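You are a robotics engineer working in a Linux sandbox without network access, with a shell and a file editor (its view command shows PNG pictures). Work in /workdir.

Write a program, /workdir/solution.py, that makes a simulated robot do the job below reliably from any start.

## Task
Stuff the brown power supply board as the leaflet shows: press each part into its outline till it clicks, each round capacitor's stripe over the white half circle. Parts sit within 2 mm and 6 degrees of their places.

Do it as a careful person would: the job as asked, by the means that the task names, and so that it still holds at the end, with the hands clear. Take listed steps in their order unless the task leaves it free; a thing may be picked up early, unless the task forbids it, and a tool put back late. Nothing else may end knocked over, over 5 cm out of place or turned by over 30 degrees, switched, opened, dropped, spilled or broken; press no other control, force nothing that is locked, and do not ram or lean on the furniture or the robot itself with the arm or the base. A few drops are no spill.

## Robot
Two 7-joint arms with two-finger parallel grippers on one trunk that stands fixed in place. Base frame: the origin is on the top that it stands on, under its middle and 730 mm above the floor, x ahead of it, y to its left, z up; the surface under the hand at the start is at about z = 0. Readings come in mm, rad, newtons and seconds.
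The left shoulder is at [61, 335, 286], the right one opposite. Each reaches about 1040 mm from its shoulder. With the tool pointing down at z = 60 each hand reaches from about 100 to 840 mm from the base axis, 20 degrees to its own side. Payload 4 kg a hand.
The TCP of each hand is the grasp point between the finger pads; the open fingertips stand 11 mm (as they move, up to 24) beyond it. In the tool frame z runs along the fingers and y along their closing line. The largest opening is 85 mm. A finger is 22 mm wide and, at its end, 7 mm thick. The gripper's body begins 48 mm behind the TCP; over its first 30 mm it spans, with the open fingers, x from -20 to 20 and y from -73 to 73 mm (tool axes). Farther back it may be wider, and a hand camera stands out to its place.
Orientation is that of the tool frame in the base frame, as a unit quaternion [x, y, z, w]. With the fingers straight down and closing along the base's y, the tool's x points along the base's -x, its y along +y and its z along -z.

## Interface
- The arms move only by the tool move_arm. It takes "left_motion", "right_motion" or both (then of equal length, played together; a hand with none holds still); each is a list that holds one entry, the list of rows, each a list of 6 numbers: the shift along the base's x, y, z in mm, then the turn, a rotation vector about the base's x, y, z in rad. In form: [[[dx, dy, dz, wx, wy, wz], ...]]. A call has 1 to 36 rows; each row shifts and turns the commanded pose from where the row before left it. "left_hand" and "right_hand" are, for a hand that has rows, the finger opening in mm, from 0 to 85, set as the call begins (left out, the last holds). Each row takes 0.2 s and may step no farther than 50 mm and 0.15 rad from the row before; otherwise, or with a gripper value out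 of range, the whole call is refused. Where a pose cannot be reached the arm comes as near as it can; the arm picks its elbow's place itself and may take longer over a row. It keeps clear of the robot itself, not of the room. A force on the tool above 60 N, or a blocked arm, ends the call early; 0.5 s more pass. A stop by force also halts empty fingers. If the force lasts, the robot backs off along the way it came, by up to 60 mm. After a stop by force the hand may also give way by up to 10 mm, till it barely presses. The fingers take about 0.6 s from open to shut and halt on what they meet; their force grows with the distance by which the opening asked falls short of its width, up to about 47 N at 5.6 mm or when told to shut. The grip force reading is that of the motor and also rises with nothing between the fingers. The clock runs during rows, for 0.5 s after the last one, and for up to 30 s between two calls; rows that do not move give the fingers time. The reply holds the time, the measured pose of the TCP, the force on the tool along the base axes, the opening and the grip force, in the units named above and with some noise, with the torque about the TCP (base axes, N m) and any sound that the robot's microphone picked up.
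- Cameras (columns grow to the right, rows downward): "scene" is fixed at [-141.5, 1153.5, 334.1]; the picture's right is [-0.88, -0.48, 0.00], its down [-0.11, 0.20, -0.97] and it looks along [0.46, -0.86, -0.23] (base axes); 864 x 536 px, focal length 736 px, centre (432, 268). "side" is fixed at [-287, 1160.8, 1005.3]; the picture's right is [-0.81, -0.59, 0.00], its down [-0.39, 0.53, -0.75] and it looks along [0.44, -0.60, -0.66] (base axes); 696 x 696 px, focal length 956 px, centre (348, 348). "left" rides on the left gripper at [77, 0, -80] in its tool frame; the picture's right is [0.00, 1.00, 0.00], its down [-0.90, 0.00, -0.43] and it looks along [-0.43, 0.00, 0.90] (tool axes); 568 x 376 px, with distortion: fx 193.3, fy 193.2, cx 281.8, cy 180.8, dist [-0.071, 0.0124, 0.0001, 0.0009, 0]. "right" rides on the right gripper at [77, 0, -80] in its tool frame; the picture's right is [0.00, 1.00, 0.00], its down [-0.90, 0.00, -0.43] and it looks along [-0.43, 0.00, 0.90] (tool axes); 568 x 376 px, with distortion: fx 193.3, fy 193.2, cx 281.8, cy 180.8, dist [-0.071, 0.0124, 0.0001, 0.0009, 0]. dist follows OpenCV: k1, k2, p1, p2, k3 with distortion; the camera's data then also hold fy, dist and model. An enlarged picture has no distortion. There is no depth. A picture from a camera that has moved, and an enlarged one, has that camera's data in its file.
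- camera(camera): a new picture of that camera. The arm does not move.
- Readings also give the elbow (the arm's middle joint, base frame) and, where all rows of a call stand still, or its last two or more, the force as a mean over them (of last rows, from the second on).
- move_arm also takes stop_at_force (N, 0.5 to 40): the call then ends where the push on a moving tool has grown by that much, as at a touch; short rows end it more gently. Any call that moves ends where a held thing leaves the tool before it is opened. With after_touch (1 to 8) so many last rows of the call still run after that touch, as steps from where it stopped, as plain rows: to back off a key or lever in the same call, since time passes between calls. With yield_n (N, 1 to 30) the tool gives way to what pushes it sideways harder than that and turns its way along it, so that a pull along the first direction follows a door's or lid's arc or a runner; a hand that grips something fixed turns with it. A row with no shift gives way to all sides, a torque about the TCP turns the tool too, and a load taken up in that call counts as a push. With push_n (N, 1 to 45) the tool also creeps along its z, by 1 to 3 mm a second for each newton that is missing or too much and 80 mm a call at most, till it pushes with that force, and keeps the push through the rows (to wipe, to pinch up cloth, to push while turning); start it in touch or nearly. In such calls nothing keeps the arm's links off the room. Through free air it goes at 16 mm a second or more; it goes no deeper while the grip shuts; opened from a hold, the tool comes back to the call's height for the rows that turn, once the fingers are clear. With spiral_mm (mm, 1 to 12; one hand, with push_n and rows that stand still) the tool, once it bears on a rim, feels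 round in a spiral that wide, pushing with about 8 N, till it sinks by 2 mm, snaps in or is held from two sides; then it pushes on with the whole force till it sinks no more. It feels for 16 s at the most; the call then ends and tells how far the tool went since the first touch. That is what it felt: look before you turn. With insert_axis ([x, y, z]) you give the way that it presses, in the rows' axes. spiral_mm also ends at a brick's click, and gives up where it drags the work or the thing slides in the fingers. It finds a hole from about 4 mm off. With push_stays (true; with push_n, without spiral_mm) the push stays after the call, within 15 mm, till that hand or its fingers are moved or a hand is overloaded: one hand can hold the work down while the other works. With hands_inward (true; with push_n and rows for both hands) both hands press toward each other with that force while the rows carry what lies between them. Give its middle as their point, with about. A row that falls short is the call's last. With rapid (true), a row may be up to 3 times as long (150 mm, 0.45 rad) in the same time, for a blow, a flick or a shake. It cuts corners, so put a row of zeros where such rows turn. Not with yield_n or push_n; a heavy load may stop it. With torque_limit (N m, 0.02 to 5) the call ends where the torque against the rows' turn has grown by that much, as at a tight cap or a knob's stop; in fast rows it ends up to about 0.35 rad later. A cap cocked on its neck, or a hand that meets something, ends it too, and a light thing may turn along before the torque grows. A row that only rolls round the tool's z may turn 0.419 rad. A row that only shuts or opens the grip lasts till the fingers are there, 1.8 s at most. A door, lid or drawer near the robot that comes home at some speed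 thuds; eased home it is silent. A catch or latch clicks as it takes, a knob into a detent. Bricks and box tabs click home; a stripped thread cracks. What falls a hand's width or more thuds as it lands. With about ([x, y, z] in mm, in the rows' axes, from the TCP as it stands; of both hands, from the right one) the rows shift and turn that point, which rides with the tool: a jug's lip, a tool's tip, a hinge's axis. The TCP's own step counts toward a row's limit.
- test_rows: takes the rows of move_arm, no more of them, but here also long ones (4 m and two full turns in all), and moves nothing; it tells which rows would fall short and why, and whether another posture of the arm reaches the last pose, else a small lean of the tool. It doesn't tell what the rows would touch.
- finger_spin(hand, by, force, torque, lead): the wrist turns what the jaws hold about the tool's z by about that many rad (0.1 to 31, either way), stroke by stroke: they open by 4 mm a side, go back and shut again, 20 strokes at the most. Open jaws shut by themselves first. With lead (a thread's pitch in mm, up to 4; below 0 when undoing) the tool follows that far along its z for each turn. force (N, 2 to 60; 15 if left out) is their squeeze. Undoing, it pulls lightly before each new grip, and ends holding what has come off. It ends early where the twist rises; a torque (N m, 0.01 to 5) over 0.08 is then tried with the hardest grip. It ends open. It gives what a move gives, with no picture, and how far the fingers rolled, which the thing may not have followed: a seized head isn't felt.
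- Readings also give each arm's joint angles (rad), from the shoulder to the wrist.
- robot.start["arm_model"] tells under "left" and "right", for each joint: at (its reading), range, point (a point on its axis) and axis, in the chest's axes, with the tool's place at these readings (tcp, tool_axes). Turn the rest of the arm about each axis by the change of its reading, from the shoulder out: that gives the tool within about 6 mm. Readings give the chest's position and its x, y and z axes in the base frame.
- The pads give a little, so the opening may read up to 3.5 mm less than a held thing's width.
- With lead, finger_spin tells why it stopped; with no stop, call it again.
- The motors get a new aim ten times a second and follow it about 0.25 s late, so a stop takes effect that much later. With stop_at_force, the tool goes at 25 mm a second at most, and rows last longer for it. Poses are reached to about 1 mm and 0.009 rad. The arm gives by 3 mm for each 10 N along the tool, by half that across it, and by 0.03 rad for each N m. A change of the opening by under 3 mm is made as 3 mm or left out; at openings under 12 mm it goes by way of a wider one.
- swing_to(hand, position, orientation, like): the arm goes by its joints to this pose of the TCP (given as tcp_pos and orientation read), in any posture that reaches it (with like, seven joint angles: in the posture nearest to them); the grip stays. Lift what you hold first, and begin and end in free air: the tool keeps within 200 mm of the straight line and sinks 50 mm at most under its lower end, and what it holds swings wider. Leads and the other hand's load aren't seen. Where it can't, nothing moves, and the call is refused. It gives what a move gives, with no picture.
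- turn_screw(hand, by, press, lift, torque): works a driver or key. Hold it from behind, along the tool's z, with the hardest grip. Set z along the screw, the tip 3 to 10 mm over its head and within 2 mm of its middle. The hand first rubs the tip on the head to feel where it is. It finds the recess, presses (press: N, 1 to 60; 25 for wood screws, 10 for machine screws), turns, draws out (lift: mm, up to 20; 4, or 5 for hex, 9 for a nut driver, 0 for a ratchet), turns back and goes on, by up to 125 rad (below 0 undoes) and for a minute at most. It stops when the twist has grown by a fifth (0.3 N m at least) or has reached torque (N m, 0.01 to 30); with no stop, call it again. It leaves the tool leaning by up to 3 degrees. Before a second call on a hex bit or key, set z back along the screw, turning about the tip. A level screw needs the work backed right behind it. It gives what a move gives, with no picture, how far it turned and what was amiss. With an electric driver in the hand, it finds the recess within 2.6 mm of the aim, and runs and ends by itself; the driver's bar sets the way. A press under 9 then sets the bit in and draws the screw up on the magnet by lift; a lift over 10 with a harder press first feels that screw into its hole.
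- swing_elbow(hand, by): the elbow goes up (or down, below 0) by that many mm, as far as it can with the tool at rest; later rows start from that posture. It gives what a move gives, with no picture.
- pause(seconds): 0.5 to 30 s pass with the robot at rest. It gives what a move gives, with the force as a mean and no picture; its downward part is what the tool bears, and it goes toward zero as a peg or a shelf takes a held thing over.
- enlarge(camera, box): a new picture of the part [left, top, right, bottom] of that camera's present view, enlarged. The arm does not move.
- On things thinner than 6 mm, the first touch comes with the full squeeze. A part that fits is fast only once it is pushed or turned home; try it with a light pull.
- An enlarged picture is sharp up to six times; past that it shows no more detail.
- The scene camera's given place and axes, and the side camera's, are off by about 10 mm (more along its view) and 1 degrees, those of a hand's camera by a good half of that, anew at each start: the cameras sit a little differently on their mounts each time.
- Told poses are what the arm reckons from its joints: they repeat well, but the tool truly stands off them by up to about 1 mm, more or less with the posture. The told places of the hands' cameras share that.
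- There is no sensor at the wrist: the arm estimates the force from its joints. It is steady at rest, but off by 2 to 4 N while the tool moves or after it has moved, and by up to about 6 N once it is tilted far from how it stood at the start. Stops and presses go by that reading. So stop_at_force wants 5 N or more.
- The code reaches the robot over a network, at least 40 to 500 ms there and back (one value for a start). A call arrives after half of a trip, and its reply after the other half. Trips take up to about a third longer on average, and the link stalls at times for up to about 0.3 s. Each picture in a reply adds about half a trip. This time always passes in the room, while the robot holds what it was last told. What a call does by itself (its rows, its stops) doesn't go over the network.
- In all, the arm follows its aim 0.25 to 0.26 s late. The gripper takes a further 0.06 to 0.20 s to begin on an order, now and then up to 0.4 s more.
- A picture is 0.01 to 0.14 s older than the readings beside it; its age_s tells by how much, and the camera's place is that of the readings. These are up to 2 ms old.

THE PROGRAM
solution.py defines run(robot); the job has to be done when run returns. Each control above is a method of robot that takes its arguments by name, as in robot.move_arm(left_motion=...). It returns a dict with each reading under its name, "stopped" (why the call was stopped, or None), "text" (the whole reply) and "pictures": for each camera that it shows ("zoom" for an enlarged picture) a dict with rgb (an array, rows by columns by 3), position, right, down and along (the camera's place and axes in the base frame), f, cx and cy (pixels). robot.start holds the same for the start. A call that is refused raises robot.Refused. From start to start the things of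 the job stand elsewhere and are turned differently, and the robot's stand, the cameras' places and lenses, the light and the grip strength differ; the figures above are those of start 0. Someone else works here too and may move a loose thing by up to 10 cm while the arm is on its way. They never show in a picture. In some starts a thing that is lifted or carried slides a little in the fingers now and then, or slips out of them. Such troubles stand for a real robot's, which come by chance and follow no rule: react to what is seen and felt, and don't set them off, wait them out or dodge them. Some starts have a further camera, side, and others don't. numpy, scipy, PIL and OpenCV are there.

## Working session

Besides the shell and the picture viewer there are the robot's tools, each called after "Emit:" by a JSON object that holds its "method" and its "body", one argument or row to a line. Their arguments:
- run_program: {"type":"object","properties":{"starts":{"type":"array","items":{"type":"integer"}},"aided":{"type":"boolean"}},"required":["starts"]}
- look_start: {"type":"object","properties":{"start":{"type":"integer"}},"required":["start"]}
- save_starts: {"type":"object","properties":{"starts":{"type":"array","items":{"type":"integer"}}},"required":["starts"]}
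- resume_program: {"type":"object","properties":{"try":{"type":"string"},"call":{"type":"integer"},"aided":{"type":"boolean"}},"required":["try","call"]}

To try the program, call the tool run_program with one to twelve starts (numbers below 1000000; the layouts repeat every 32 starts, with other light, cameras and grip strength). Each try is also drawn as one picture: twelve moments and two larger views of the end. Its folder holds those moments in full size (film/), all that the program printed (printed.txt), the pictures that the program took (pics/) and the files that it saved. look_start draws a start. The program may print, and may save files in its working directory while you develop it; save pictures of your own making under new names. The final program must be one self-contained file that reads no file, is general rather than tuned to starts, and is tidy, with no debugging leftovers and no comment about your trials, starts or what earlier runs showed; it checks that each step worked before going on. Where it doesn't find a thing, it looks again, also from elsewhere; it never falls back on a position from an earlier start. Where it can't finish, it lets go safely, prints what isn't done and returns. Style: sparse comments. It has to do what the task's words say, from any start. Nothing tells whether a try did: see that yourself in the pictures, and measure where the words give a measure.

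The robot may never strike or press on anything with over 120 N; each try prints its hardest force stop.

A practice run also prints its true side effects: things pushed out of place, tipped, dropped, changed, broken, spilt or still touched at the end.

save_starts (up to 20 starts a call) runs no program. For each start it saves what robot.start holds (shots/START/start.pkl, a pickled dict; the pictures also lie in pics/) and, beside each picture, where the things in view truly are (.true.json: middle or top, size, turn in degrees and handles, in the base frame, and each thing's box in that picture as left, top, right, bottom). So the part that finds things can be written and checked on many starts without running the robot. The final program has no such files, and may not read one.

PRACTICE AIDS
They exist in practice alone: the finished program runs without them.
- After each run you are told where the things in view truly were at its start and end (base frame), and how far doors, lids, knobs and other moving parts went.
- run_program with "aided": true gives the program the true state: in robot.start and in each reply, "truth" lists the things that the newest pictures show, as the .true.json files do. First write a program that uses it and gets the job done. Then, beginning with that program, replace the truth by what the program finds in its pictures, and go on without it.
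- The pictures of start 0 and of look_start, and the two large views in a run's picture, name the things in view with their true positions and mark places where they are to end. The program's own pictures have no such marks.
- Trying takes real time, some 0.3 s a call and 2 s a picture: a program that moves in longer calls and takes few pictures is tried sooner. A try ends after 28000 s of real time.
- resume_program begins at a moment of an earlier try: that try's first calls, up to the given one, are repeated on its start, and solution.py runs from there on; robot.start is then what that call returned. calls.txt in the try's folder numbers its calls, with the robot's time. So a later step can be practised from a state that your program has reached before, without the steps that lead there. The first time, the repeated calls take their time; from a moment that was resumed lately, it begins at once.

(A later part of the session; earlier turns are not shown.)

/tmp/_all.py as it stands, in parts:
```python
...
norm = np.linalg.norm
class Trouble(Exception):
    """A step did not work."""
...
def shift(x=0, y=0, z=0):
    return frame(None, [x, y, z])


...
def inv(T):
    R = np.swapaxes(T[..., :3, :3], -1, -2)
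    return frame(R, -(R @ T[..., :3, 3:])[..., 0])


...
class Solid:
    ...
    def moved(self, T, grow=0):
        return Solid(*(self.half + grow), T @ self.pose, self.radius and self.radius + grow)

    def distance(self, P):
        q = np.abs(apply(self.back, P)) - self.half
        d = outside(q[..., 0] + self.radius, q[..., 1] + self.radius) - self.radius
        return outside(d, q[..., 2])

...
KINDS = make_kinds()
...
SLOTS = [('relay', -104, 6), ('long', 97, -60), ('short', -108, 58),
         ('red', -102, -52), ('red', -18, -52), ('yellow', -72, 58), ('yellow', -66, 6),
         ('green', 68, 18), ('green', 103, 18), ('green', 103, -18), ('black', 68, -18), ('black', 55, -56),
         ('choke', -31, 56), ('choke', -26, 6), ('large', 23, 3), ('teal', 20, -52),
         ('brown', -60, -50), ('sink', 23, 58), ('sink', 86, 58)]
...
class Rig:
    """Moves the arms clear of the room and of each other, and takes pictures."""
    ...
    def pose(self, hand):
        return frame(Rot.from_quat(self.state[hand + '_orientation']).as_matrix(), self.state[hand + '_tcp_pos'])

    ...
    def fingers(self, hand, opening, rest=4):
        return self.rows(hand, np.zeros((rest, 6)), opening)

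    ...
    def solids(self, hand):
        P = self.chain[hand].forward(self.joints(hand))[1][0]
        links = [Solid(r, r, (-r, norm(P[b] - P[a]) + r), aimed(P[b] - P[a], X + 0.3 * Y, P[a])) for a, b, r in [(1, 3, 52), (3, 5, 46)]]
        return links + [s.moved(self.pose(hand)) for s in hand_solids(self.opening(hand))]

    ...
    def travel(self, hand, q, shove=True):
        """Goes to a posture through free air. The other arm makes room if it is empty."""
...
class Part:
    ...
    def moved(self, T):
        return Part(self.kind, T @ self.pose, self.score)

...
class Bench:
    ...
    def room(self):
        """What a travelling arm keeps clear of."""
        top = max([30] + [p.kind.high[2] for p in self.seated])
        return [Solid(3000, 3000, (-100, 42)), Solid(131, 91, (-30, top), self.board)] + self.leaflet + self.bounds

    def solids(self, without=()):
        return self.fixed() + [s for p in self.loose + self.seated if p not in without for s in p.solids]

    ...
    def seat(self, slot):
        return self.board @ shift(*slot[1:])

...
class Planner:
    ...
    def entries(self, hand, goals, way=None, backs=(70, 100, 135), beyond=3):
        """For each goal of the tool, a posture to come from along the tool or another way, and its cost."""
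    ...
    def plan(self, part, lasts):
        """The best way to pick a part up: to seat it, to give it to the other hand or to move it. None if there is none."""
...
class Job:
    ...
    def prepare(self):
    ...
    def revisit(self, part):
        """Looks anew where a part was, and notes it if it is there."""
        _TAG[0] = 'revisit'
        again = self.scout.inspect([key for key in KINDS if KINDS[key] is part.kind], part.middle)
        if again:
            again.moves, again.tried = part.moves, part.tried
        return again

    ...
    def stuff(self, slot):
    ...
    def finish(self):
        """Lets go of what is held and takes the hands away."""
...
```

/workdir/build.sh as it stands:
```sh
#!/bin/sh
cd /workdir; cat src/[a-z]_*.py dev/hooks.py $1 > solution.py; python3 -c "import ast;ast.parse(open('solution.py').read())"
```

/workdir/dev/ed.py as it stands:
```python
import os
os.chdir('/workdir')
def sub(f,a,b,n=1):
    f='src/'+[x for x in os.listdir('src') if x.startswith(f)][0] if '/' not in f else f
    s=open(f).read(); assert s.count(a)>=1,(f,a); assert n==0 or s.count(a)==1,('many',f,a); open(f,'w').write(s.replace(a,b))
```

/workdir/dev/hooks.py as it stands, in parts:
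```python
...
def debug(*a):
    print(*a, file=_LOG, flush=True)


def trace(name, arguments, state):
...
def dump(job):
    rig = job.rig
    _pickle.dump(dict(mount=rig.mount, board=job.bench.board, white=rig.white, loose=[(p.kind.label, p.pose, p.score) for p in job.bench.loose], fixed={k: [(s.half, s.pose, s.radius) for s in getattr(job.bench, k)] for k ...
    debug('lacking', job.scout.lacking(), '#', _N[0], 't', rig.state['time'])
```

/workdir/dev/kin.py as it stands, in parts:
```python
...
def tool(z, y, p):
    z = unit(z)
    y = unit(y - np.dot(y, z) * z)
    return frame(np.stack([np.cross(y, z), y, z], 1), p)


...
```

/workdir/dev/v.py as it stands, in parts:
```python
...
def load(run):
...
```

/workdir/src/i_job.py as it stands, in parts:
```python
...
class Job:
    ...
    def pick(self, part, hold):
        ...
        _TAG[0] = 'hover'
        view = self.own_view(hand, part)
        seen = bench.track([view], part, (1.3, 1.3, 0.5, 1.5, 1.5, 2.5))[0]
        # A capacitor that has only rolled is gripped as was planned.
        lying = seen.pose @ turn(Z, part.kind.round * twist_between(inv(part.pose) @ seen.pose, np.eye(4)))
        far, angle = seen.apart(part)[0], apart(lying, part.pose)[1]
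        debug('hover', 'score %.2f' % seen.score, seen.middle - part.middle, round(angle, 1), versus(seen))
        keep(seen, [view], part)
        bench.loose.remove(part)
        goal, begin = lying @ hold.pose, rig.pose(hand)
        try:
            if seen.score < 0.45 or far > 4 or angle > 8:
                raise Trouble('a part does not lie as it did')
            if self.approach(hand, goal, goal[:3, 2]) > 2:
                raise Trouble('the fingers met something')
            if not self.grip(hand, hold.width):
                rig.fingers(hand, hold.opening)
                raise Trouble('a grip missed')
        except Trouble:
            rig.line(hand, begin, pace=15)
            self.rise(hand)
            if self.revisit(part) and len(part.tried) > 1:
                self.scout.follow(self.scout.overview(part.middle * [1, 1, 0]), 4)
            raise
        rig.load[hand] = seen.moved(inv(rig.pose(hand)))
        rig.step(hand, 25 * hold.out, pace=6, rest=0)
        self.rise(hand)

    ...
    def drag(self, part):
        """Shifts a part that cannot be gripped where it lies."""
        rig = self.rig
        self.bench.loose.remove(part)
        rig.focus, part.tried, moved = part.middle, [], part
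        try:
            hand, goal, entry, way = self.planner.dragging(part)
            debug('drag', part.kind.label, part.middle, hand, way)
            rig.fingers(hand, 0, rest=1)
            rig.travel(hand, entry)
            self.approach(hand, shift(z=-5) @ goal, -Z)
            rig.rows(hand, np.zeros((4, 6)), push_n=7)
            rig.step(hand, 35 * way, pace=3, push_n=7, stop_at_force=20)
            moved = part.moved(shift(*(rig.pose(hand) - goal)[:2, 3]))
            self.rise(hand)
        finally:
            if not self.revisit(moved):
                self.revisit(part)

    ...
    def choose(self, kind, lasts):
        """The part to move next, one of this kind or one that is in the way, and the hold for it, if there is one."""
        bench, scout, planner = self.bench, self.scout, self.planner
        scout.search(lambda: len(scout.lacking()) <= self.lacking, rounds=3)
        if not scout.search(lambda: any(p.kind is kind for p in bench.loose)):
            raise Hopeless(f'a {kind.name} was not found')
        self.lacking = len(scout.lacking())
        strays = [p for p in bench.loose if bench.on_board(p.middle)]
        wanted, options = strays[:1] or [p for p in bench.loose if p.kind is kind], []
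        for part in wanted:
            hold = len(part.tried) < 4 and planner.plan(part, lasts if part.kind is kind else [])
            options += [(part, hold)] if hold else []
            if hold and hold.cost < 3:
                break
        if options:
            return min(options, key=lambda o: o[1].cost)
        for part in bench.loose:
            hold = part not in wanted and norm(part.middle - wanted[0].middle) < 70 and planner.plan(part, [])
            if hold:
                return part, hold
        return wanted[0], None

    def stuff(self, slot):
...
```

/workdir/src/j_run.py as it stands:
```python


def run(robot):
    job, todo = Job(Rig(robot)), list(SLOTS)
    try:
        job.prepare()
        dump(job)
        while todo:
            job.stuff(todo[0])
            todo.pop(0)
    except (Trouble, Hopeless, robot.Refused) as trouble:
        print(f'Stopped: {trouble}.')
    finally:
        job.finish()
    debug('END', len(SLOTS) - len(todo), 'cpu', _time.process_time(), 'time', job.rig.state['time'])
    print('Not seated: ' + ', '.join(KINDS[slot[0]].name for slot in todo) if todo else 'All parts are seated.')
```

```bash
cd /workdir && export OMP_NUM_THREADS=1 OPENBLAS_NUM_THREADS=1 && ./build.sh && timeout 500 python3 dev/mock.py 0 2>&1 | tail -3 | cut -c1-200; ./build.sh dev/run_tests.py
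```

```text
== ('sink', 23, 58) 1095 sink [363.29 138.67   7.53] right give cost 2.3 w 40.0 gap 2.5 [1. 0. 0.] down [-0.5  -0.03 -0.87]
== ('sink', 86, 58) 1150 sink [165.37 505.98   7.56] left give cost 1.5 w 40.0 gap 4.5 [1. 0. 0.] down [ 0.06 -0.25 -0.97]
done 0 time 1220 cpu 25
```

Emit:
{"method": "run_program", "body": {
  "starts": [4],
  "aided": true
}}

```text
start 4: the program ran to its end; ended at 3080 s after 1326 calls; force stops 0; side effects: none; picture: runs/024_start4/film.png
truly, at the start (base frame, mm): short white header middle [284.0, 40.0, 5.0], turned 125.0 degrees; long cream header middle [150.0, 242.0, 5.0], turned -135.0 degrees; blue relay middle [372.0, 579.0, 8.0], turned 7.0 degrees; yellow block capacitor middle [267.0, -22.0, 6.0], turned -41.0 degrees; yellow block capacitor middle [387.0, 172.0, 7.0], turned -91.0 degrees; red dipped capacitor middle [285.0, 628.0, 6.0], turned 107.0 degrees; red dipped capacitor middle [415.0, 642.0, 6.0], turned -171.0 degrees; black round capacitor middle [121.0, -120.0, 6.0], turned -141.0 degrees; black round capacitor middle [335.0, 111.0, 6.0], turned -35.0 degrees; green round capacitor middle [457.0, 554.0, 8.0], turned -134.0 degrees; green round capacitor middle [98.0, 205.0, 8.0], turned -82.0 degrees; green round capacitor middle [401.0, -213.0, 8.0], turned -89.0 degrees; copper line choke middle [315.0, 403.0, 14.0], turned 0.0 degrees; copper line choke middle [420.0, 239.0, 9.0], turned -6.0 degrees; small teal transformer middle [115.0, -44.0, 10.0], turned -83.0 degrees; large yellow transformer middle [595.0, -117.0, 17.0], turned -160.0 degrees
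truly, at the end (base frame, mm): short white header middle [284.0, 40.0, 5.0], turned 125.0 degrees; long cream header middle [142.0, 252.0, 5.0], turned -164.0 degrees; blue relay middle [372.0, 579.0, 8.0], turned 7.0 degrees; yellow block capacitor middle [267.0, -22.0, 6.0], turned -41.0 degrees; yellow block capacitor middle [387.0, 172.0, 7.0], turned -91.0 degrees; red dipped capacitor middle [285.0, 628.0, 6.0], turned 107.0 degrees; red dipped capacitor middle [415.0, 642.0, 6.0], turned -171.0 degrees; black round capacitor middle [253.0, 192.0, 38.0], turned -88.0 degrees; black round capacitor middle [269.0, 167.0, 36.0], turned -166.0 degrees; green round capacitor middle [253.0, 157.0, 41.0], turned -90.0 degrees; green round capacitor middle [289.0, 157.0, 41.0], turned -90.0 degrees; green round capacitor middle [289.0, 192.0, 41.0], turned -90.0 degrees; copper line choke middle [315.0, 403.0, 14.0], turned 0.0 degrees; copper line choke middle [420.0, 239.0, 9.0], turned -6.0 degrees; small teal transformer middle [123.0, -27.0, 10.0], turned -83.0 degrees; large yellow transformer middle [274.0, 237.0, 43.0], turned -89.0 degrees
```

```bash
cd /workdir && sed -n '/^lacking/,$p' runs/024_start4/log.txt | grep -E "revisit|TROUBLE|HOPE|==|seated|drag|clue" | sed -E 's/\[[^]]*\] down.*//; s/ +/ /g' | cut -c1-175 | head -70
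```

```text
drag teal [113.7 -43.92 9.43] left [ 0.77 0.64 -0. ]
inspect revisit ['teal'] [140.5 -22.2 9.43] teal score 1.02 lead 0.85 3 [120.11 -27.85 9.4 ] [ 0. 1. -0.08] 779
dragged teal [113.7 -43.92 9.43] [113.7 -43.92 9.43]
drag green [458.2 555. 8.02] left [ 0.17 -0.98 -0. ]
inspect revisit ['green'] [464.7 519.9 8.02] green score 1.01 lead 0.47 3 [465.96 541.43 8.07] [-0.2 -0.98 0. ] 817
dragged green [458.2 555. 8.02] [458.2 555. 8.02]
drag sink [337.61 564.93 11.25] left [-0.5 0.87 -0. ]
inspect revisit ['sink'] [319.8 595. 11.25] sink score 1.04 lead 0.11 3 [331.31 573.99 8. ] [-0.11 0.99 -0. ] 860
dragged sink [337.61 564.93 11.25] [337.61 564.93 11.25]
== ('black', 68, -18) 862 black [ 121.39 -118.72 6.26] left give cost 1.9 w 12.6 gap 4.5 
seated True score 1.16 lead 0.24 [0.55 0.7 0.06] 179.9 twist 179.9 #481 err [0.5 0.2 0.8]
inspect revisit ['black'] [252.91 191.49 40.74] black score 0.60 lead 0.01 4 [252.71 191.4 40.51] [-0. 0. 1.] 998
TROUBLE 998 a part did not click home as it should
== ('black', 68, -18) 998 black [252.71 191.4 40.51] right seat cost 0.8 w 12.5 gap 4.5 
seated True score 1.18 lead 0.26 [0.23 0.02 0.1 ] 1.7 twist -1.7 #526 err [ 0.1 -0.5 0.8]
== ('green', 68, 18) 1077 green [ 398.56 -212.6 8.11] right give cost 2.6 w 15.9 gap 4.5 
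seated True score 1.03 lead 0.30 [-0.82 -0.04 0.06] 0.5 twist 0.4 #566 err [-0.9 -0.6 0.8]
== ('green', 103, 18) 1169 green [ 97.77 206.75 8. ] right give cost 2.0 w 16.1 gap 4.5 
seated True score 1.05 lead 0.34 [-0.5 -0.05 0.04] 0.5 twist 0.3 #611 err [-0.7 -0.6 0.8]
== ('large', 23, 3) 1262 large [ 595.13 -117.07 19.51] right seat cost 0.6 w 35.4 gap 4.5 
seated True score 1.23 lead 1.23 [-0.09 0.33 0.21] 2.0 twist -0.2 #642 err [-0.1 -0.2 0.8]
== ('green', 103, -18) 1326 green [465.96 541.43 8.07] left give cost 3.4 w 16.0 gap 2.5 
TROUBLE 1411 dropped on purpose
inspect clue 1 green 3.38 0.7 175.1 11.0 ['green'] [ 0.67 175.09 11. ] green score 0.97 lead 0.20 3 [ -1.25 180.83 7.93] [0.99 0.13 0. ] 1457
== ('green', 103, -18) 1457 green [ -1.25 180.83 7.93] right give cost 1.7 w 16.0 gap 4.5 
seated True score 1.05 lead 0.34 [-0.53 -0.01 0.15] 0.4 twist -0.2 #755 err [-0.7 -0.5 0.9]
== ('black', 55, -56) 1549 black [333.24 111.13 6.32] left move cost 7.7 w 20.3 gap 4.5 
inspect revisit ['black'] [380. 20. 6.25] black score 1.00 lead 0.33 3 [381.97 22.25 6.31] [ 0.97 -0.24 -0. ] 1606
== ('black', 55, -56) 1608 black [381.97 22.25 6.31] left give cost 2.1 w 12.5 gap 4.5 
TROUBLE 1695 dropped on purpose
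inspect clue 1 dark 1.22 267.3 171.9 41.3 ['black', 'choke', 'teal'] [267.31 171.93 41.3 ] black score 0.71 lead 0.16 3 [269.99 164.13 36.8 ] [-0.99 -0.14 -0.01] 1722
inspect revisit ['black'] [269.99 164.13 36.8 ] black score 0.77 lead 0.19 3 [269.89 164.5 36.84] [-0.99 -0.13 -0.01] 1760
TROUBLE 1760 a black round capacitor is out of reach
inspect revisit ['black'] [269.89 164.5 36.84] black score 0.84 lead 0.18 3 [270. 164.4 36.91] [-0.99 -0.14 -0.02] 1798
TROUBLE 1798 a black round capacitor is out of reach
inspect revisit ['black'] [270. 164.4 36.91] black score 0.69 lead 0.22 3 [270. 164.34 36.83] [-0.99 -0.14 -0.01] 1823
TROUBLE 1823 a black round capacitor is out of reach
inspect revisit ['black'] [270. 164.34 36.83] black score 0.78 lead 0.17 3 [269.73 164.73 36.9 ] [-0.99 -0.14 -0.02] 1875
TROUBLE 1875 a black round capacitor is out of reach
inspect revisit ['black'] [269.73 164.73 36.9 ] black score 0.85 lead 0.19 3 [270.08 164.31 36.88] [-0.99 -0.13 -0.01] 1905
TROUBLE 1905 a black round capacitor is out of reach
inspect revisit ['black'] [270.08 164.31 36.88] black score 0.70 lead 0.21 3 [270.06 164.25 36.84] [-0.99 -0.15 -0.01] 1930
TROUBLE 1930 a black round capacitor is out of reach
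inspect revisit ['black'] [270.06 164.25 36.84] black score 0.77 lead 0.19 3 [269.58 164.72 36.85] [-1. -0.04 -0.01] 1982
TROUBLE 1982 a black round capacitor is out of reach
inspect revisit ['black'] [269.58 164.72 36.85] black score 0.84 lead 0.18 3 [269.97 164.27 36.91] [-0.99 -0.14 -0.02] 2012
TROUBLE 2012 a black round capacitor is out of reach
inspect revisit ['black'] [269.97 164.27 36.91] black score 0.67 lead 0.20 3 [269.92 164.21 36.82] [-0.99 -0.15 -0.01] 2037
TROUBLE 2037 a black round capacitor is out of reach
inspect revisit ['black'] [269.92 164.21 36.82] black score 0.77 lead 0.18 3 [269.57 164.52 36.83] [-0.99 -0.13 -0.01] 2089
TROUBLE 2089 a black round capacitor is out of reach
inspect revisit ['black'] [269.57 164.52 36.83] black score 0.83 lead 0.20 3 [270.04 164.25 36.9 ] [-0.99 -0.13 -0.02] 2119
TROUBLE 2119 a black round capacitor is out of reach
inspect revisit ['black'] [270.04 164.25 36.9 ] black score 0.67 lead 0.20 3 [269.82 164.15 36.81] [-0.99 -0.11 -0.01] 2145
TROUBLE 2145 a black round capacitor is out of reach
inspect revisit ['black'] [269.82 164.15 36.81] black score 0.76 lead 0.17 3 [269.63 164.73 36.92] [-0.99 -0.13 -0.02] 2199
TROUBLE 2199 a black round capacitor is out of reach
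inspect revisit ['black'] [269.63 164.73 36.92] black score 0.84 lead 0.19 3 [269.99 164.26 36.89] [-0.99 -0.13 -0.02] 2228
TROUBLE 2228 a black round capacitor is out of reach
inspect revisit ['black'] [269.99 164.26 36.89] black score 0.66 lead 0.13 3 [269.95 164.08 36.79] [-0.99 -0.11 -0. ] 2253
TROUBLE 2253 a black round capacitor is out of reach
inspect revisit ['black'] [269.95 164.08 36.79] black score 0.72 lead 0.12 3 [269.59 164.83 37.03] [-0.99 -0.13 -0.03] 2305
TROUBLE 2305 a black round capacitor is out of reach
inspect revisit ['black'] [269.59 164.83 37.03] black score 0.83 lead 0.21 3 [269.94 164.45 36.91] [-0.99 -0.13 -0.02] 2334
TROUBLE 2334 a black round capacitor is out of reach
inspect revisit ['black'] [269.94 164.45 36.91] black score 0.71 lead 0.18 3 [269.89 164.3 36.8 ] [-0.99 -0.14 -0.01] 2360
TROUBLE 2360 a black round capacitor is out of reach
HOPELESS a black round capacitor could not be seated
inspect revisit ['black'] [269.89 164.3 36.8 ] black score 0.77 lead 0.16 3 [269.64 164.77 36.95] [-0.99 -0.13 -0.02] 2412
TROUBLE 2412 a black round capacitor is out of reach
```

```bash
cd /workdir && cat > /tmp/t.py <<'E'
import re,glob,pickle,numpy as np
for r in sorted(glob.glob('runs/02[12]_start*')):
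    try: B=pickle.load(open(r+'/cal.pkl','rb'))['board']
    except Exception: continue
    shut={}; last={}
    for l in open(r+'/trace.txt'):
        m=re.match(r'(\d+) ([\d.]+) (\w+) (\w+) (\d+) \[.*?\] (\{.*?\}) \[(.*?)\] \[(.*?)\] ([-\d.]+) (.*)',l)
        if not m: continue
        n,t,name,hand,_,opt,pos,f,w,rest=m.groups(); t=float(t); w=float(w); pos=np.array(pos.split(),float)
        if "_hand': 0.0" in opt and w>4: shut[hand]=(t,pos)
        elif "_hand'" in opt: shut.pop(hand,None)
        elif hand in shut and ('left the tool' in rest or w<4):
            p=(np.linalg.inv(B)@np.r_[pos,1])[:3]
            print(r[5:],n,name,hand,'dt %.0f'%(t-shut[hand][0]),'moved %.0f'%np.linalg.norm(pos-shut[hand][1]),'board xy',p.round(), 'OVER' if abs(p[0])<130 and abs(p[1])<90 else '', 'left' in rest[:60] and 'left the tool' in rest); shut.pop(hand)
E
python3 /tmp/t.py
```

```text
Traceback (most recent call last):
  File "/tmp/t.py", line 9, in <module>
    n,t,name,hand,_,opt,pos,f,w,rest=m.groups(); t=float(t); w=float(w); pos=np.array(pos.split(),float)
                                                                             ~~~~~~~~^^^^^^^^^^^^^^^^^^^
ValueError: could not convert string to float: '414.4,'
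```

```bash
cd /workdir && sed -i "s/pos.split()/pos.split(',')/" /tmp/t.py && python3 /tmp/t.py; cp /tmp/t.py dev/slips.py
```

```text
022_start0 1310 swing_to right dt 7 moved 107 board xy [291.  77.  78.]  True
022_start0 1341 swing_to left dt 10 moved 165 board xy [248. -47. 132.]  True
022_start1 555 swing_to right dt 18 moved 131 board xy [217.  42. 180.]  True
022_start1 1355 swing_to right dt 34 moved 238 board xy [116. -12. 106.] OVER True
022_start1 1568 move_arm left dt 3 moved 30 board xy [163.   8.  27.]  True
022_start6 611 swing_to left dt 9 moved 113 board xy [151. -92. 111.]  True
022_start6 894 move_arm left dt 2 moved 60 board xy [-227.   64.   77.]  True
022_start6 1035 move_arm left dt 2 moved 55 board xy [-227.   63.   74.]  True
022_start6 1644 move_arm left dt 3 moved 93 board xy [211.  79. 101.]  True
022_start6 1845 swing_to right dt 44 moved 238 board xy [213.  14. 156.]  True
022_start7 484 swing_to right dt 16 moved 62 board xy [380.   3. 164.]  True
022_start7 1036 move_arm left dt 4 moved 104 board xy [225. 175. 101.]  True
022_start7 1330 swing_to left dt 19 moved 368 board xy [136.  64. 125.]  True
022_start7 1545 swing_to left dt 9 moved 123 board xy [271.  49. 180.]  True
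```

```bash
cd /workdir && export OMP_NUM_THREADS=1 OPENBLAS_NUM_THREADS=1 && python3 - <<'E'
exec(open('dev/ed.py').read())
sub('i_',"rig.focus, part.tried, moved = part.middle, [], part","rig.focus, part.tried, part.moves = part.middle, [], part.moves + 1")
sub('i_',"""            moved = part.moved(shift(*(rig.pose(hand) - goal)[:2, 3]))
""","""            part.middle = part.middle + (rig.pose(hand) - goal)[:3, 3] * [0.5, 0.5, 0]
""")
sub('i_',"""            if not self.revisit(moved):
                self.revisit(part)""","""            self.revisit(part)""")
sub('i_',"""        for part in bench.loose:
            hold = part not in wanted and norm(part.middle - wanted[0].middle) < 70 and planner.plan(part, [])
            if hold:
                return part, hold
        return wanted[0], None
""","""        # Where dragging has not freed it, even a seated neighbour has to make room.
        stuck = wanted[0]
        for part in sorted(bench.loose + bench.seated * (stuck.moves > 1), key=lambda p: p.solids[0].distance(stuck.middle)):
            hold = part not in wanted and part.solids[0].distance(stuck.middle) < 50 and planner.plan(part, [])
            if hold:
                return part, hold
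        return stuck, None

    def todo(self):
        taken = [p.pose[:3, 3] for p in self.bench.seated] if self.bench else []
        return [slot for slot in SLOTS if not any(norm(at - self.bench.seat(slot)[:3, 3]) < 1 for at in taken)]
""")
sub('i_',"""        bench.loose.remove(part)
        goal, begin""","""        (bench.seated if part in bench.seated else bench.loose).remove(part)
        goal, begin""")
open('src/j_run.py','w').write('''

def run(robot):
    job = Job(Rig(robot))
    try:
        job.prepare()
        dump(job)
        for _ in range(2 * len(SLOTS)):
            if job.todo():
                job.stuff(job.todo()[0])
    except (Trouble, Hopeless, robot.Refused) as trouble:
        print(f'Stopped: {trouble}.')
    finally:
        job.finish()
    debug('END', len(SLOTS) - len(job.todo()), 'cpu', _time.process_time(), 'time', job.rig.state['time'])
    print('Not seated: ' + ', '.join(KINDS[slot[0]].name for slot in job.todo()) if job.todo() else 'All parts are seated.')
''')
E
cat > dev/run_tests.py <<'E'


def run(robot):
    job = Job(Rig(robot))
    rig = job.rig
    job.prepare()
    dump(job)
    bench = job.bench
    plain = job.insert
    for i in (10, 7, 8, 9, 14, 5, 6):
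        job.stuff(SLOTS[i])
    def drop(hand, seat):
        job.insert = plain
        T = bench.board @ shift(*drops.pop(0), 45) @ job.hold(hand).pose
        (entry,), (cost,) = job.planner.entries(hand, T, -Z, (0, 20, 50, 90))
        rig.travel(hand, entry)
        rig.fingers(hand, 60)
        rig.load[hand] = None
        raise Trouble('dropped on purpose')
    drops = [(85, 0), (50, -25), (-60, 30), (-20, 0), (40, 50)]
    for i in (11, 15, 2, 16, 17):
        job.insert = drop
        try:
            job.stuff(SLOTS[i])
            for slot in job.todo():
                if SLOTS.index(slot) in (10, 7, 8, 9, 14, 5, 6):
                    job.stuff(slot)
        except Hopeless as h:
            debug('HOPELESS', h)
            break
    job.finish()
E
./build.sh dev/run_tests.py
```

```text
(no output)
```

Emit:
{"method": "run_program", "body": {
  "starts": [4,5],
  "aided": true
}}

```text
start 4: the program ran to its end; ended at 2795 s after 1318 calls; force stops 0; side effects: none; picture: runs/025_start4/film.png
truly, at the start (base frame, mm): short white header middle [284.0, 40.0, 5.0], turned 125.0 degrees; long cream header middle [150.0, 242.0, 5.0], turned -135.0 degrees; blue relay middle [372.0, 579.0, 8.0], turned 7.0 degrees; yellow block capacitor middle [267.0, -22.0, 6.0], turned -41.0 degrees; yellow block capacitor middle [387.0, 172.0, 7.0], turned -91.0 degrees; red dipped capacitor middle [285.0, 628.0, 6.0], turned 107.0 degrees; red dipped capacitor middle [415.0, 642.0, 6.0], turned -171.0 degrees; black round capacitor middle [121.0, -120.0, 6.0], turned -141.0 degrees; black round capacitor middle [335.0, 111.0, 6.0], turned -35.0 degrees; green round capacitor middle [457.0, 554.0, 8.0], turned -134.0 degrees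; green round capacitor middle [98.0, 205.0, 8.0], turned -82.0 degrees; green round capacitor middle [401.0, -213.0, 8.0], turned -89.0 degrees; copper line choke middle [315.0, 403.0, 14.0], turned 0.0 degrees; copper line choke middle [420.0, 239.0, 9.0], turned -6.0 degrees; small teal transformer middle [115.0, -44.0, 10.0], turned -83.0 degrees; large yellow transformer middle [595.0, -117.0, 17.0], turned -160.0 degrees
truly, at the end (base frame, mm): short white header middle [329.0, 368.0, 34.0], turned -90.0 degrees; long cream header middle [150.0, 242.0, 5.0], turned -135.0 degrees; blue relay middle [372.0, 579.0, 8.0], turned 7.0 degrees; yellow block capacitor middle [329.0, 332.0, 38.0], turned 89.0 degrees; yellow block capacitor middle [277.0, 326.0, 38.0], turned 90.0 degrees; red dipped capacitor middle [285.0, 628.0, 6.0], turned 107.0 degrees; red dipped capacitor middle [415.0, 642.0, 6.0], turned -171.0 degrees; black round capacitor middle [253.0, 192.0, 38.0], turned -90.0 degrees; black round capacitor middle [215.0, 205.0, 38.0], turned -90.0 degrees; green round capacitor middle [253.0, 157.0, 41.0], turned -90.0 degrees; green round capacitor middle [289.0, 192.0, 41.0], turned -90.0 degrees; green round capacitor middle [289.0, 157.0, 41.0], turned -91.0 degrees; copper line choke middle [315.0, 403.0, 14.0], turned 0.0 degrees; copper line choke middle [420.0, 239.0, 9.0], turned -6.0 degrees; small teal transformer middle [219.0, 240.0, 38.0], turned -90.0 degrees; large yellow transformer middle [274.0, 237.0, 43.0], turned -90.0 degrees

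start 5: the program ran to its end; ended at 2988 s after 1553 calls; force stops 0; side effects: none; picture: runs/025_start5/film.png
truly, at the start (base frame, mm): short white header middle [98.0, 129.0, 5.0], turned 178.0 degrees; long cream header middle [259.0, 769.0, 5.0], turned 7.0 degrees; blue relay middle [431.0, 476.0, 8.0], turned -66.0 degrees; yellow block capacitor middle [464.0, 359.0, 6.0], turned 171.0 degrees; yellow block capacitor middle [594.0, 595.0, 6.0], turned -67.0 degrees; red dipped capacitor middle [575.0, 652.0, 6.0], turned -102.0 degrees; red dipped capacitor middle [114.0, 495.0, 6.0], turned -2.0 degrees; black round capacitor middle [417.0, 260.0, 6.0], turned -106.0 degrees; black round capacitor middle [159.0, 369.0, 6.0], turned 130.0 degrees; green round capacitor middle [369.0, 741.0, 8.0], turned -97.0 degrees; green round capacitor middle [148.0, 557.0, 8.0], turned 85.0 degrees; green round capacitor middle [420.0, -52.0, 12.0], turned -127.0 degrees; copper line choke middle [520.0, 731.0, 9.0], turned -123.0 degrees; copper line choke middle [475.0, 307.0, 9.0], turned -82.0 degrees; small teal transformer middle [182.0, 315.0, 10.0], turned -18.0 degrees; large yellow transformer middle [313.0, 188.0, 17.0], turned 157.0 degrees
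truly, at the end (base frame, mm): short white header middle [379.0, 518.0, 34.0], turned 90.0 degrees; long cream header middle [259.0, 769.0, 5.0], turned 7.0 degrees; blue relay middle [431.0, 476.0, 8.0], turned -66.0 degrees; yellow block capacitor middle [379.0, 482.0, 38.0], turned -90.0 degrees; yellow block capacitor middle [327.0, 476.0, 38.0], turned -90.0 degrees; red dipped capacitor middle [575.0, 652.0, 6.0], turned -102.0 degrees; red dipped capacitor middle [114.0, 495.0, 6.0], turned -2.0 degrees; black round capacitor middle [303.0, 342.0, 38.0], turned -89.0 degrees; black round capacitor middle [265.0, 355.0, 38.0], turned -92.0 degrees; green round capacitor middle [339.0, 342.0, 41.0], turned -90.0 degrees; green round capacitor middle [339.0, 307.0, 41.0], turned -88.0 degrees; green round capacitor middle [303.0, 307.0, 41.0], turned -90.0 degrees; copper line choke middle [520.0, 731.0, 9.0], turned -123.0 degrees; copper line choke middle [475.0, 307.0, 9.0], turned -82.0 degrees; small teal transformer middle [269.0, 390.0, 38.0], turned -90.0 degrees; large yellow transformer middle [324.0, 387.0, 43.0], turned -90.0 degrees
```

```bash
cd /workdir && cat > dev/lg.sh <<'E'
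#!/bin/sh
# shows the story of a run from its first trouble on
sed -n '/^lacking/,$p' /workdir/runs/$1/log.txt | grep -E "${2:-revisit|TROUBLE|HOPE|==|drag|clue|END}" | sed -E 's/\[[^]]*\] down.*//; s/ +/ /g; s/^inspect (clue [0-9]+ [a-z]+ [0-9.]+|revisit).*\] ([a-z]+ score)/\1 \2/; s/stopped: stopped.*left the tool.*/SLIP/' | cut -c1-150
E
chmod +x dev/lg.sh; dev/lg.sh 025_start4 | sed -n '7,60p'; echo; dev/lg.sh 025_start5 | sed -n '7,70p'
```

```text
== ('large', 23, 3) 1191 large [ 595.57 -117.13 19.52] right seat cost 0.6 w 35.4 gap 4.5 
== ('yellow', -72, 58) 1261 yellow [264.91 -23.79 6.23] right give cost 1.2 w 26.0 gap 4.5 
== ('yellow', -66, 6) 1345 yellow [384.82 171.47 7.7 ] left give cost 1.5 w 26.0 gap 4.5 
== ('black', 55, -56) 1448 black [332.67 111.39 6.28] right move cost 7.5 w 20.3 gap 4.5 
revisit black score 0.91 lead 0.21 3 [379.48 18.76 6.35] [ 0.96 0.27 -0.01] 1502
== ('black', 55, -56) 1504 black [379.48 18.76 6.35] left give cost 2.0 w 12.6 gap 4.5 
TROUBLE 1577 dropped on purpose
clue 1 any 2.42 black score 0.80 lead 0.28 3 [242.75 183.83 36.86] [ 1. -0.05 -0. ] 1611
== ('black', 55, -56) 1611 black [242.75 183.83 36.86] right move cost 8.9 w 20.2 gap 2.5 
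revisit black score 1.05 lead 0.30 3 [380.84 22.19 6.31] [ 0.97 -0.23 0. ] 1682
== ('black', 55, -56) 1684 black [380.84 22.19 6.31] left give cost 2.0 w 12.5 gap 4.5 
== ('teal', 20, -52) 1791 teal [113.49 -43.92 9.43] left give cost 2.1 w 21.0 gap 4.5 
TROUBLE 1877 dropped on purpose
clue 1 teal 2.61 teal score 0.97 lead 0.15 3 [237.85 207.34 40.09] [ 0.01 1. -0.08] 1900
== ('teal', 20, -52) 1900 teal [237.85 207.34 40.09] left give cost 5.9 w 18.0 gap 4.5 
== ('short', -108, 58) 2020 short [284.66 41.73 5.14] right give cost 2.4 w 14.0 gap 4.5 
TROUBLE 2092 dropped on purpose
clue 1 any 0.98 short score 0.85 lead 0.24 3 [239.55 399.98 5.37] [ 0.05 1. -0.03] 2127
== ('short', -108, 58) 2127 short [239.55 399.98 5.37] left move cost 10.4 w 14.0 gap 4.5 
revisit short score 1.09 lead 0.37 3 [381.55 18.44 5.1 ] [ 0.01 1. -0. ] 2190
== ('short', -108, 58) 2192 short [381.55 18.44 5.1 ] right give cost 2.4 w 14.0 gap 4.5 
== ('brown', -60, -50) 2277 brown [375.15 113.06 12.54] left move cost 4.1 w 25.1 gap 4.5 
revisit brown score 1.03 lead 0.17 3 [360.06 22.38 12.41] [0.99 0.13 0. ] 2340
== ('brown', -60, -50) 2343 brown [360.06 22.38 12.41] left give cost 1.2 w 24.9 gap 4.5 
TROUBLE 2428 dropped on purpose
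clue 1 yellow 1.47 brown score 1.07 lead 0.06 3 [267.53 274.13 53.52] [-0.33 0. 0.95] 2454
== ('brown', -60, -50) 2454 brown [267.53 274.13 53.52] right seat cost 0.6 w 25.1 gap 4.5 
== ('sink', 23, 58) 2520 sink [337.78 565.05 11.31] left give cost 2.3 w 40.0 gap 2.5 
TROUBLE 2637 dropped on purpose
clue 1 any 1.26 sink score 0.91 lead 0.38 3 [424.63 175.99 7.67] [-0. -1. -0.01] 2665
== ('sink', 23, 58) 2665 sink [115.2 42.13 7.53] right give cost 2.0 w 40.0 gap 4.5 

== ('green', 103, 18) 937 green [170.08 600.97 8.03] left give cost 1.7 w 15.9 gap 4.5 
== ('green', 103, -18) 1036 green [420.01 -53.96 11.05] left give cost 3.6 w 16.1 gap 4.5 
== ('large', 23, 3) 1142 large [312.94 188.73 19.12] left seat cost 0.6 w 29.0 gap 4.5 
== ('yellow', -72, 58) 1203 yellow [464.45 361.08 6.46] left move cost 4.0 w 26.0 gap 4.5 
revisit yellow score 1.08 lead 0.04 4 [540.64 -59.52 6.18] [ 0.01 1. -0.01] 1272
== ('yellow', -72, 58) 1273 yellow [540.64 -59.52 6.18] right give cost 1.2 w 26.0 gap 4.5 
== ('yellow', -66, 6) 1365 yellow [591.53 594.68 6.29] left move cost 6.4 w 20.0 gap 4.5 
revisit yellow score 0.96 lead 0.10 3 [541.02 -40.55 6.25] [ 0.02 1. -0. ] 1423
== ('yellow', -66, 6) 1424 yellow [541.02 -40.55 6.25] right give cost 1.2 w 26.0 gap 4.5 
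== ('black', 55, -56) 1503 black [160.9 367.3 6.31] right give cost 4.2 w 12.6 gap 4.5 
TROUBLE 1569 dropped on purpose
clue 1 dark 1.54 black score 0.67 lead 0.03 4 [306.74 322.04 36.74] [-0.97 0.23 -0. ] 1605
== ('black', 55, -56) 1605 black [306.74 322.04 36.74] right move cost 8.5 w 20.3 gap 2.5 
revisit black score 1.04 lead 0.33 3 [540.39 -35.63 6.32] [-0.43 0.9 0. ] 1676
== ('black', 55, -56) 1678 black [540.39 -35.63 6.32] left give cost 2.3 w 12.4 gap 4.5 
== ('teal', 20, -52) 1772 teal [181.57 312.81 9.43] right move cost 5.3 w 21.0 gap 4.5 
revisit teal score 1.00 lead 0.17 3 [519.49 -79.36 9.38] [-0. 1. -0.09] 1844
== ('teal', 20, -52) 1846 teal [519.49 -79.36 9.38] left give cost 2.2 w 21.0 gap 4.5 
TROUBLE 1928 dropped on purpose
clue 1 teal 2.74 teal score 1.05 lead 0.28 3 [317.11 358.27 39.88] [-0. -1. -0.08] 1954
revisit teal score 1.12 lead 0.29 3 [317.13 358.17 39.89] [-0. -1. -0.08] 1974
TROUBLE 1974 a small teal transformer is out of reach
revisit teal score 1.12 lead 0.29 3 [317.06 358.1 39.91] [-0. -1. -0.08] 1994
TROUBLE 1994 a small teal transformer is out of reach
== ('teal', 20, -52) 1995 large [324.24 387.04 45.53] left move cost 4.0 w 29.0 gap 4.5 
revisit large score 1.01 lead 0.16 3 [540.84 -60.44 19.25] [-0. -0.01 1. ] 2063
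== ('teal', 20, -52) 2065 teal [317.06 358.1 39.91] left move cost 13.6 w 24.1 gap 4.5 
revisit teal score 0.96 lead 0.15 3 [380.53 159.81 9.44] [ 0. -1. -0.08] 2128
== ('teal', 20, -52) 2130 teal [380.53 159.81 9.44] left give cost 2.2 w 21.0 gap 4.5 
== ('large', 23, 3) 2226 large [540.84 -60.44 19.25] left seat cost 0.6 w 29.0 gap 4.5 
== ('short', -108, 58) 2289 short [ 98.42 131.67 5.36] right give cost 2.3 w 14.0 gap 4.5 
TROUBLE 2344 the taking hand did not get hold
revisit short score 1.14 lead 0.40 3 [539.86 -38.73 5.22] [-0.02 1. -0.01] 2378
== ('short', -108, 58) 2378 short [539.86 -38.73 5.22] right give cost 2.3 w 14.0 gap 4.5 
TROUBLE 2443 dropped on purpose
clue 1 cream 1.28 short score 1.13 lead 0.40 3 [387.19 515.07 35.68] [-0.01 1. -0.02] 2462
== ('short', -108, 58) 2462 short [387.19 515.07 35.68] left move cost 4.3 w 14.0 gap 4.5 
revisit short score 0.90 lead 0.15 3 [540.24 -41.03 5.33] [ 0.02 -1. -0.03] 2524
== ('short', -108, 58) 2525 short [540.24 -41.03 5.33] right give cost 2.2 w 14.0 gap 4.5 
== ('brown', -60, -50) 2599 brown [156.14 49.14 12.5 ] right give cost 1.0 w 25.1 gap 4.5 
TROUBLE 2665 dropped on purpose
clue 1 brown 2.00 brown score 1.28 lead 0.38 3 [332.87 423.06 43.15] [ 0.49 -0.87 -0. ] 2679
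== ('brown', -60, -50) 2679 brown [332.87 423.06 43.15] right give cost 5.5 w 25.0 gap 2.5 
== ('sink', 23, 58) 2779 sink [162.21 126.28 7.54] right give cost 1.2 w 40.0 gap 4.5 
TROUBLE 2843 dropped on purpose
clue 1 dark 1.05 sink score 0.87 lead 0.32 3 [435.31 316.14 9.77] [ 0.11 -0.99 -0. ] 2868
== ('sink', 23, 58) 2868 sink [435.31 316.14 9.77] left give cost 4.2 w 10.0 gap 1.3 
```

```bash
cd /workdir && export OMP_NUM_THREADS=1 OPENBLAS_NUM_THREADS=1 && ./build.sh && timeout 500 python3 dev/mock.py 7 2>&1 | tail -1 | cut -c1-200; rm -rf tmp/src_026; cp -r src tmp/src_026; df -h /workdir | tail -1; du -sh runs
```

```text
done 7 time 1320 cpu 54
/dev/vda        252G  9.7G   72G  12% /
7.6G	runs
```

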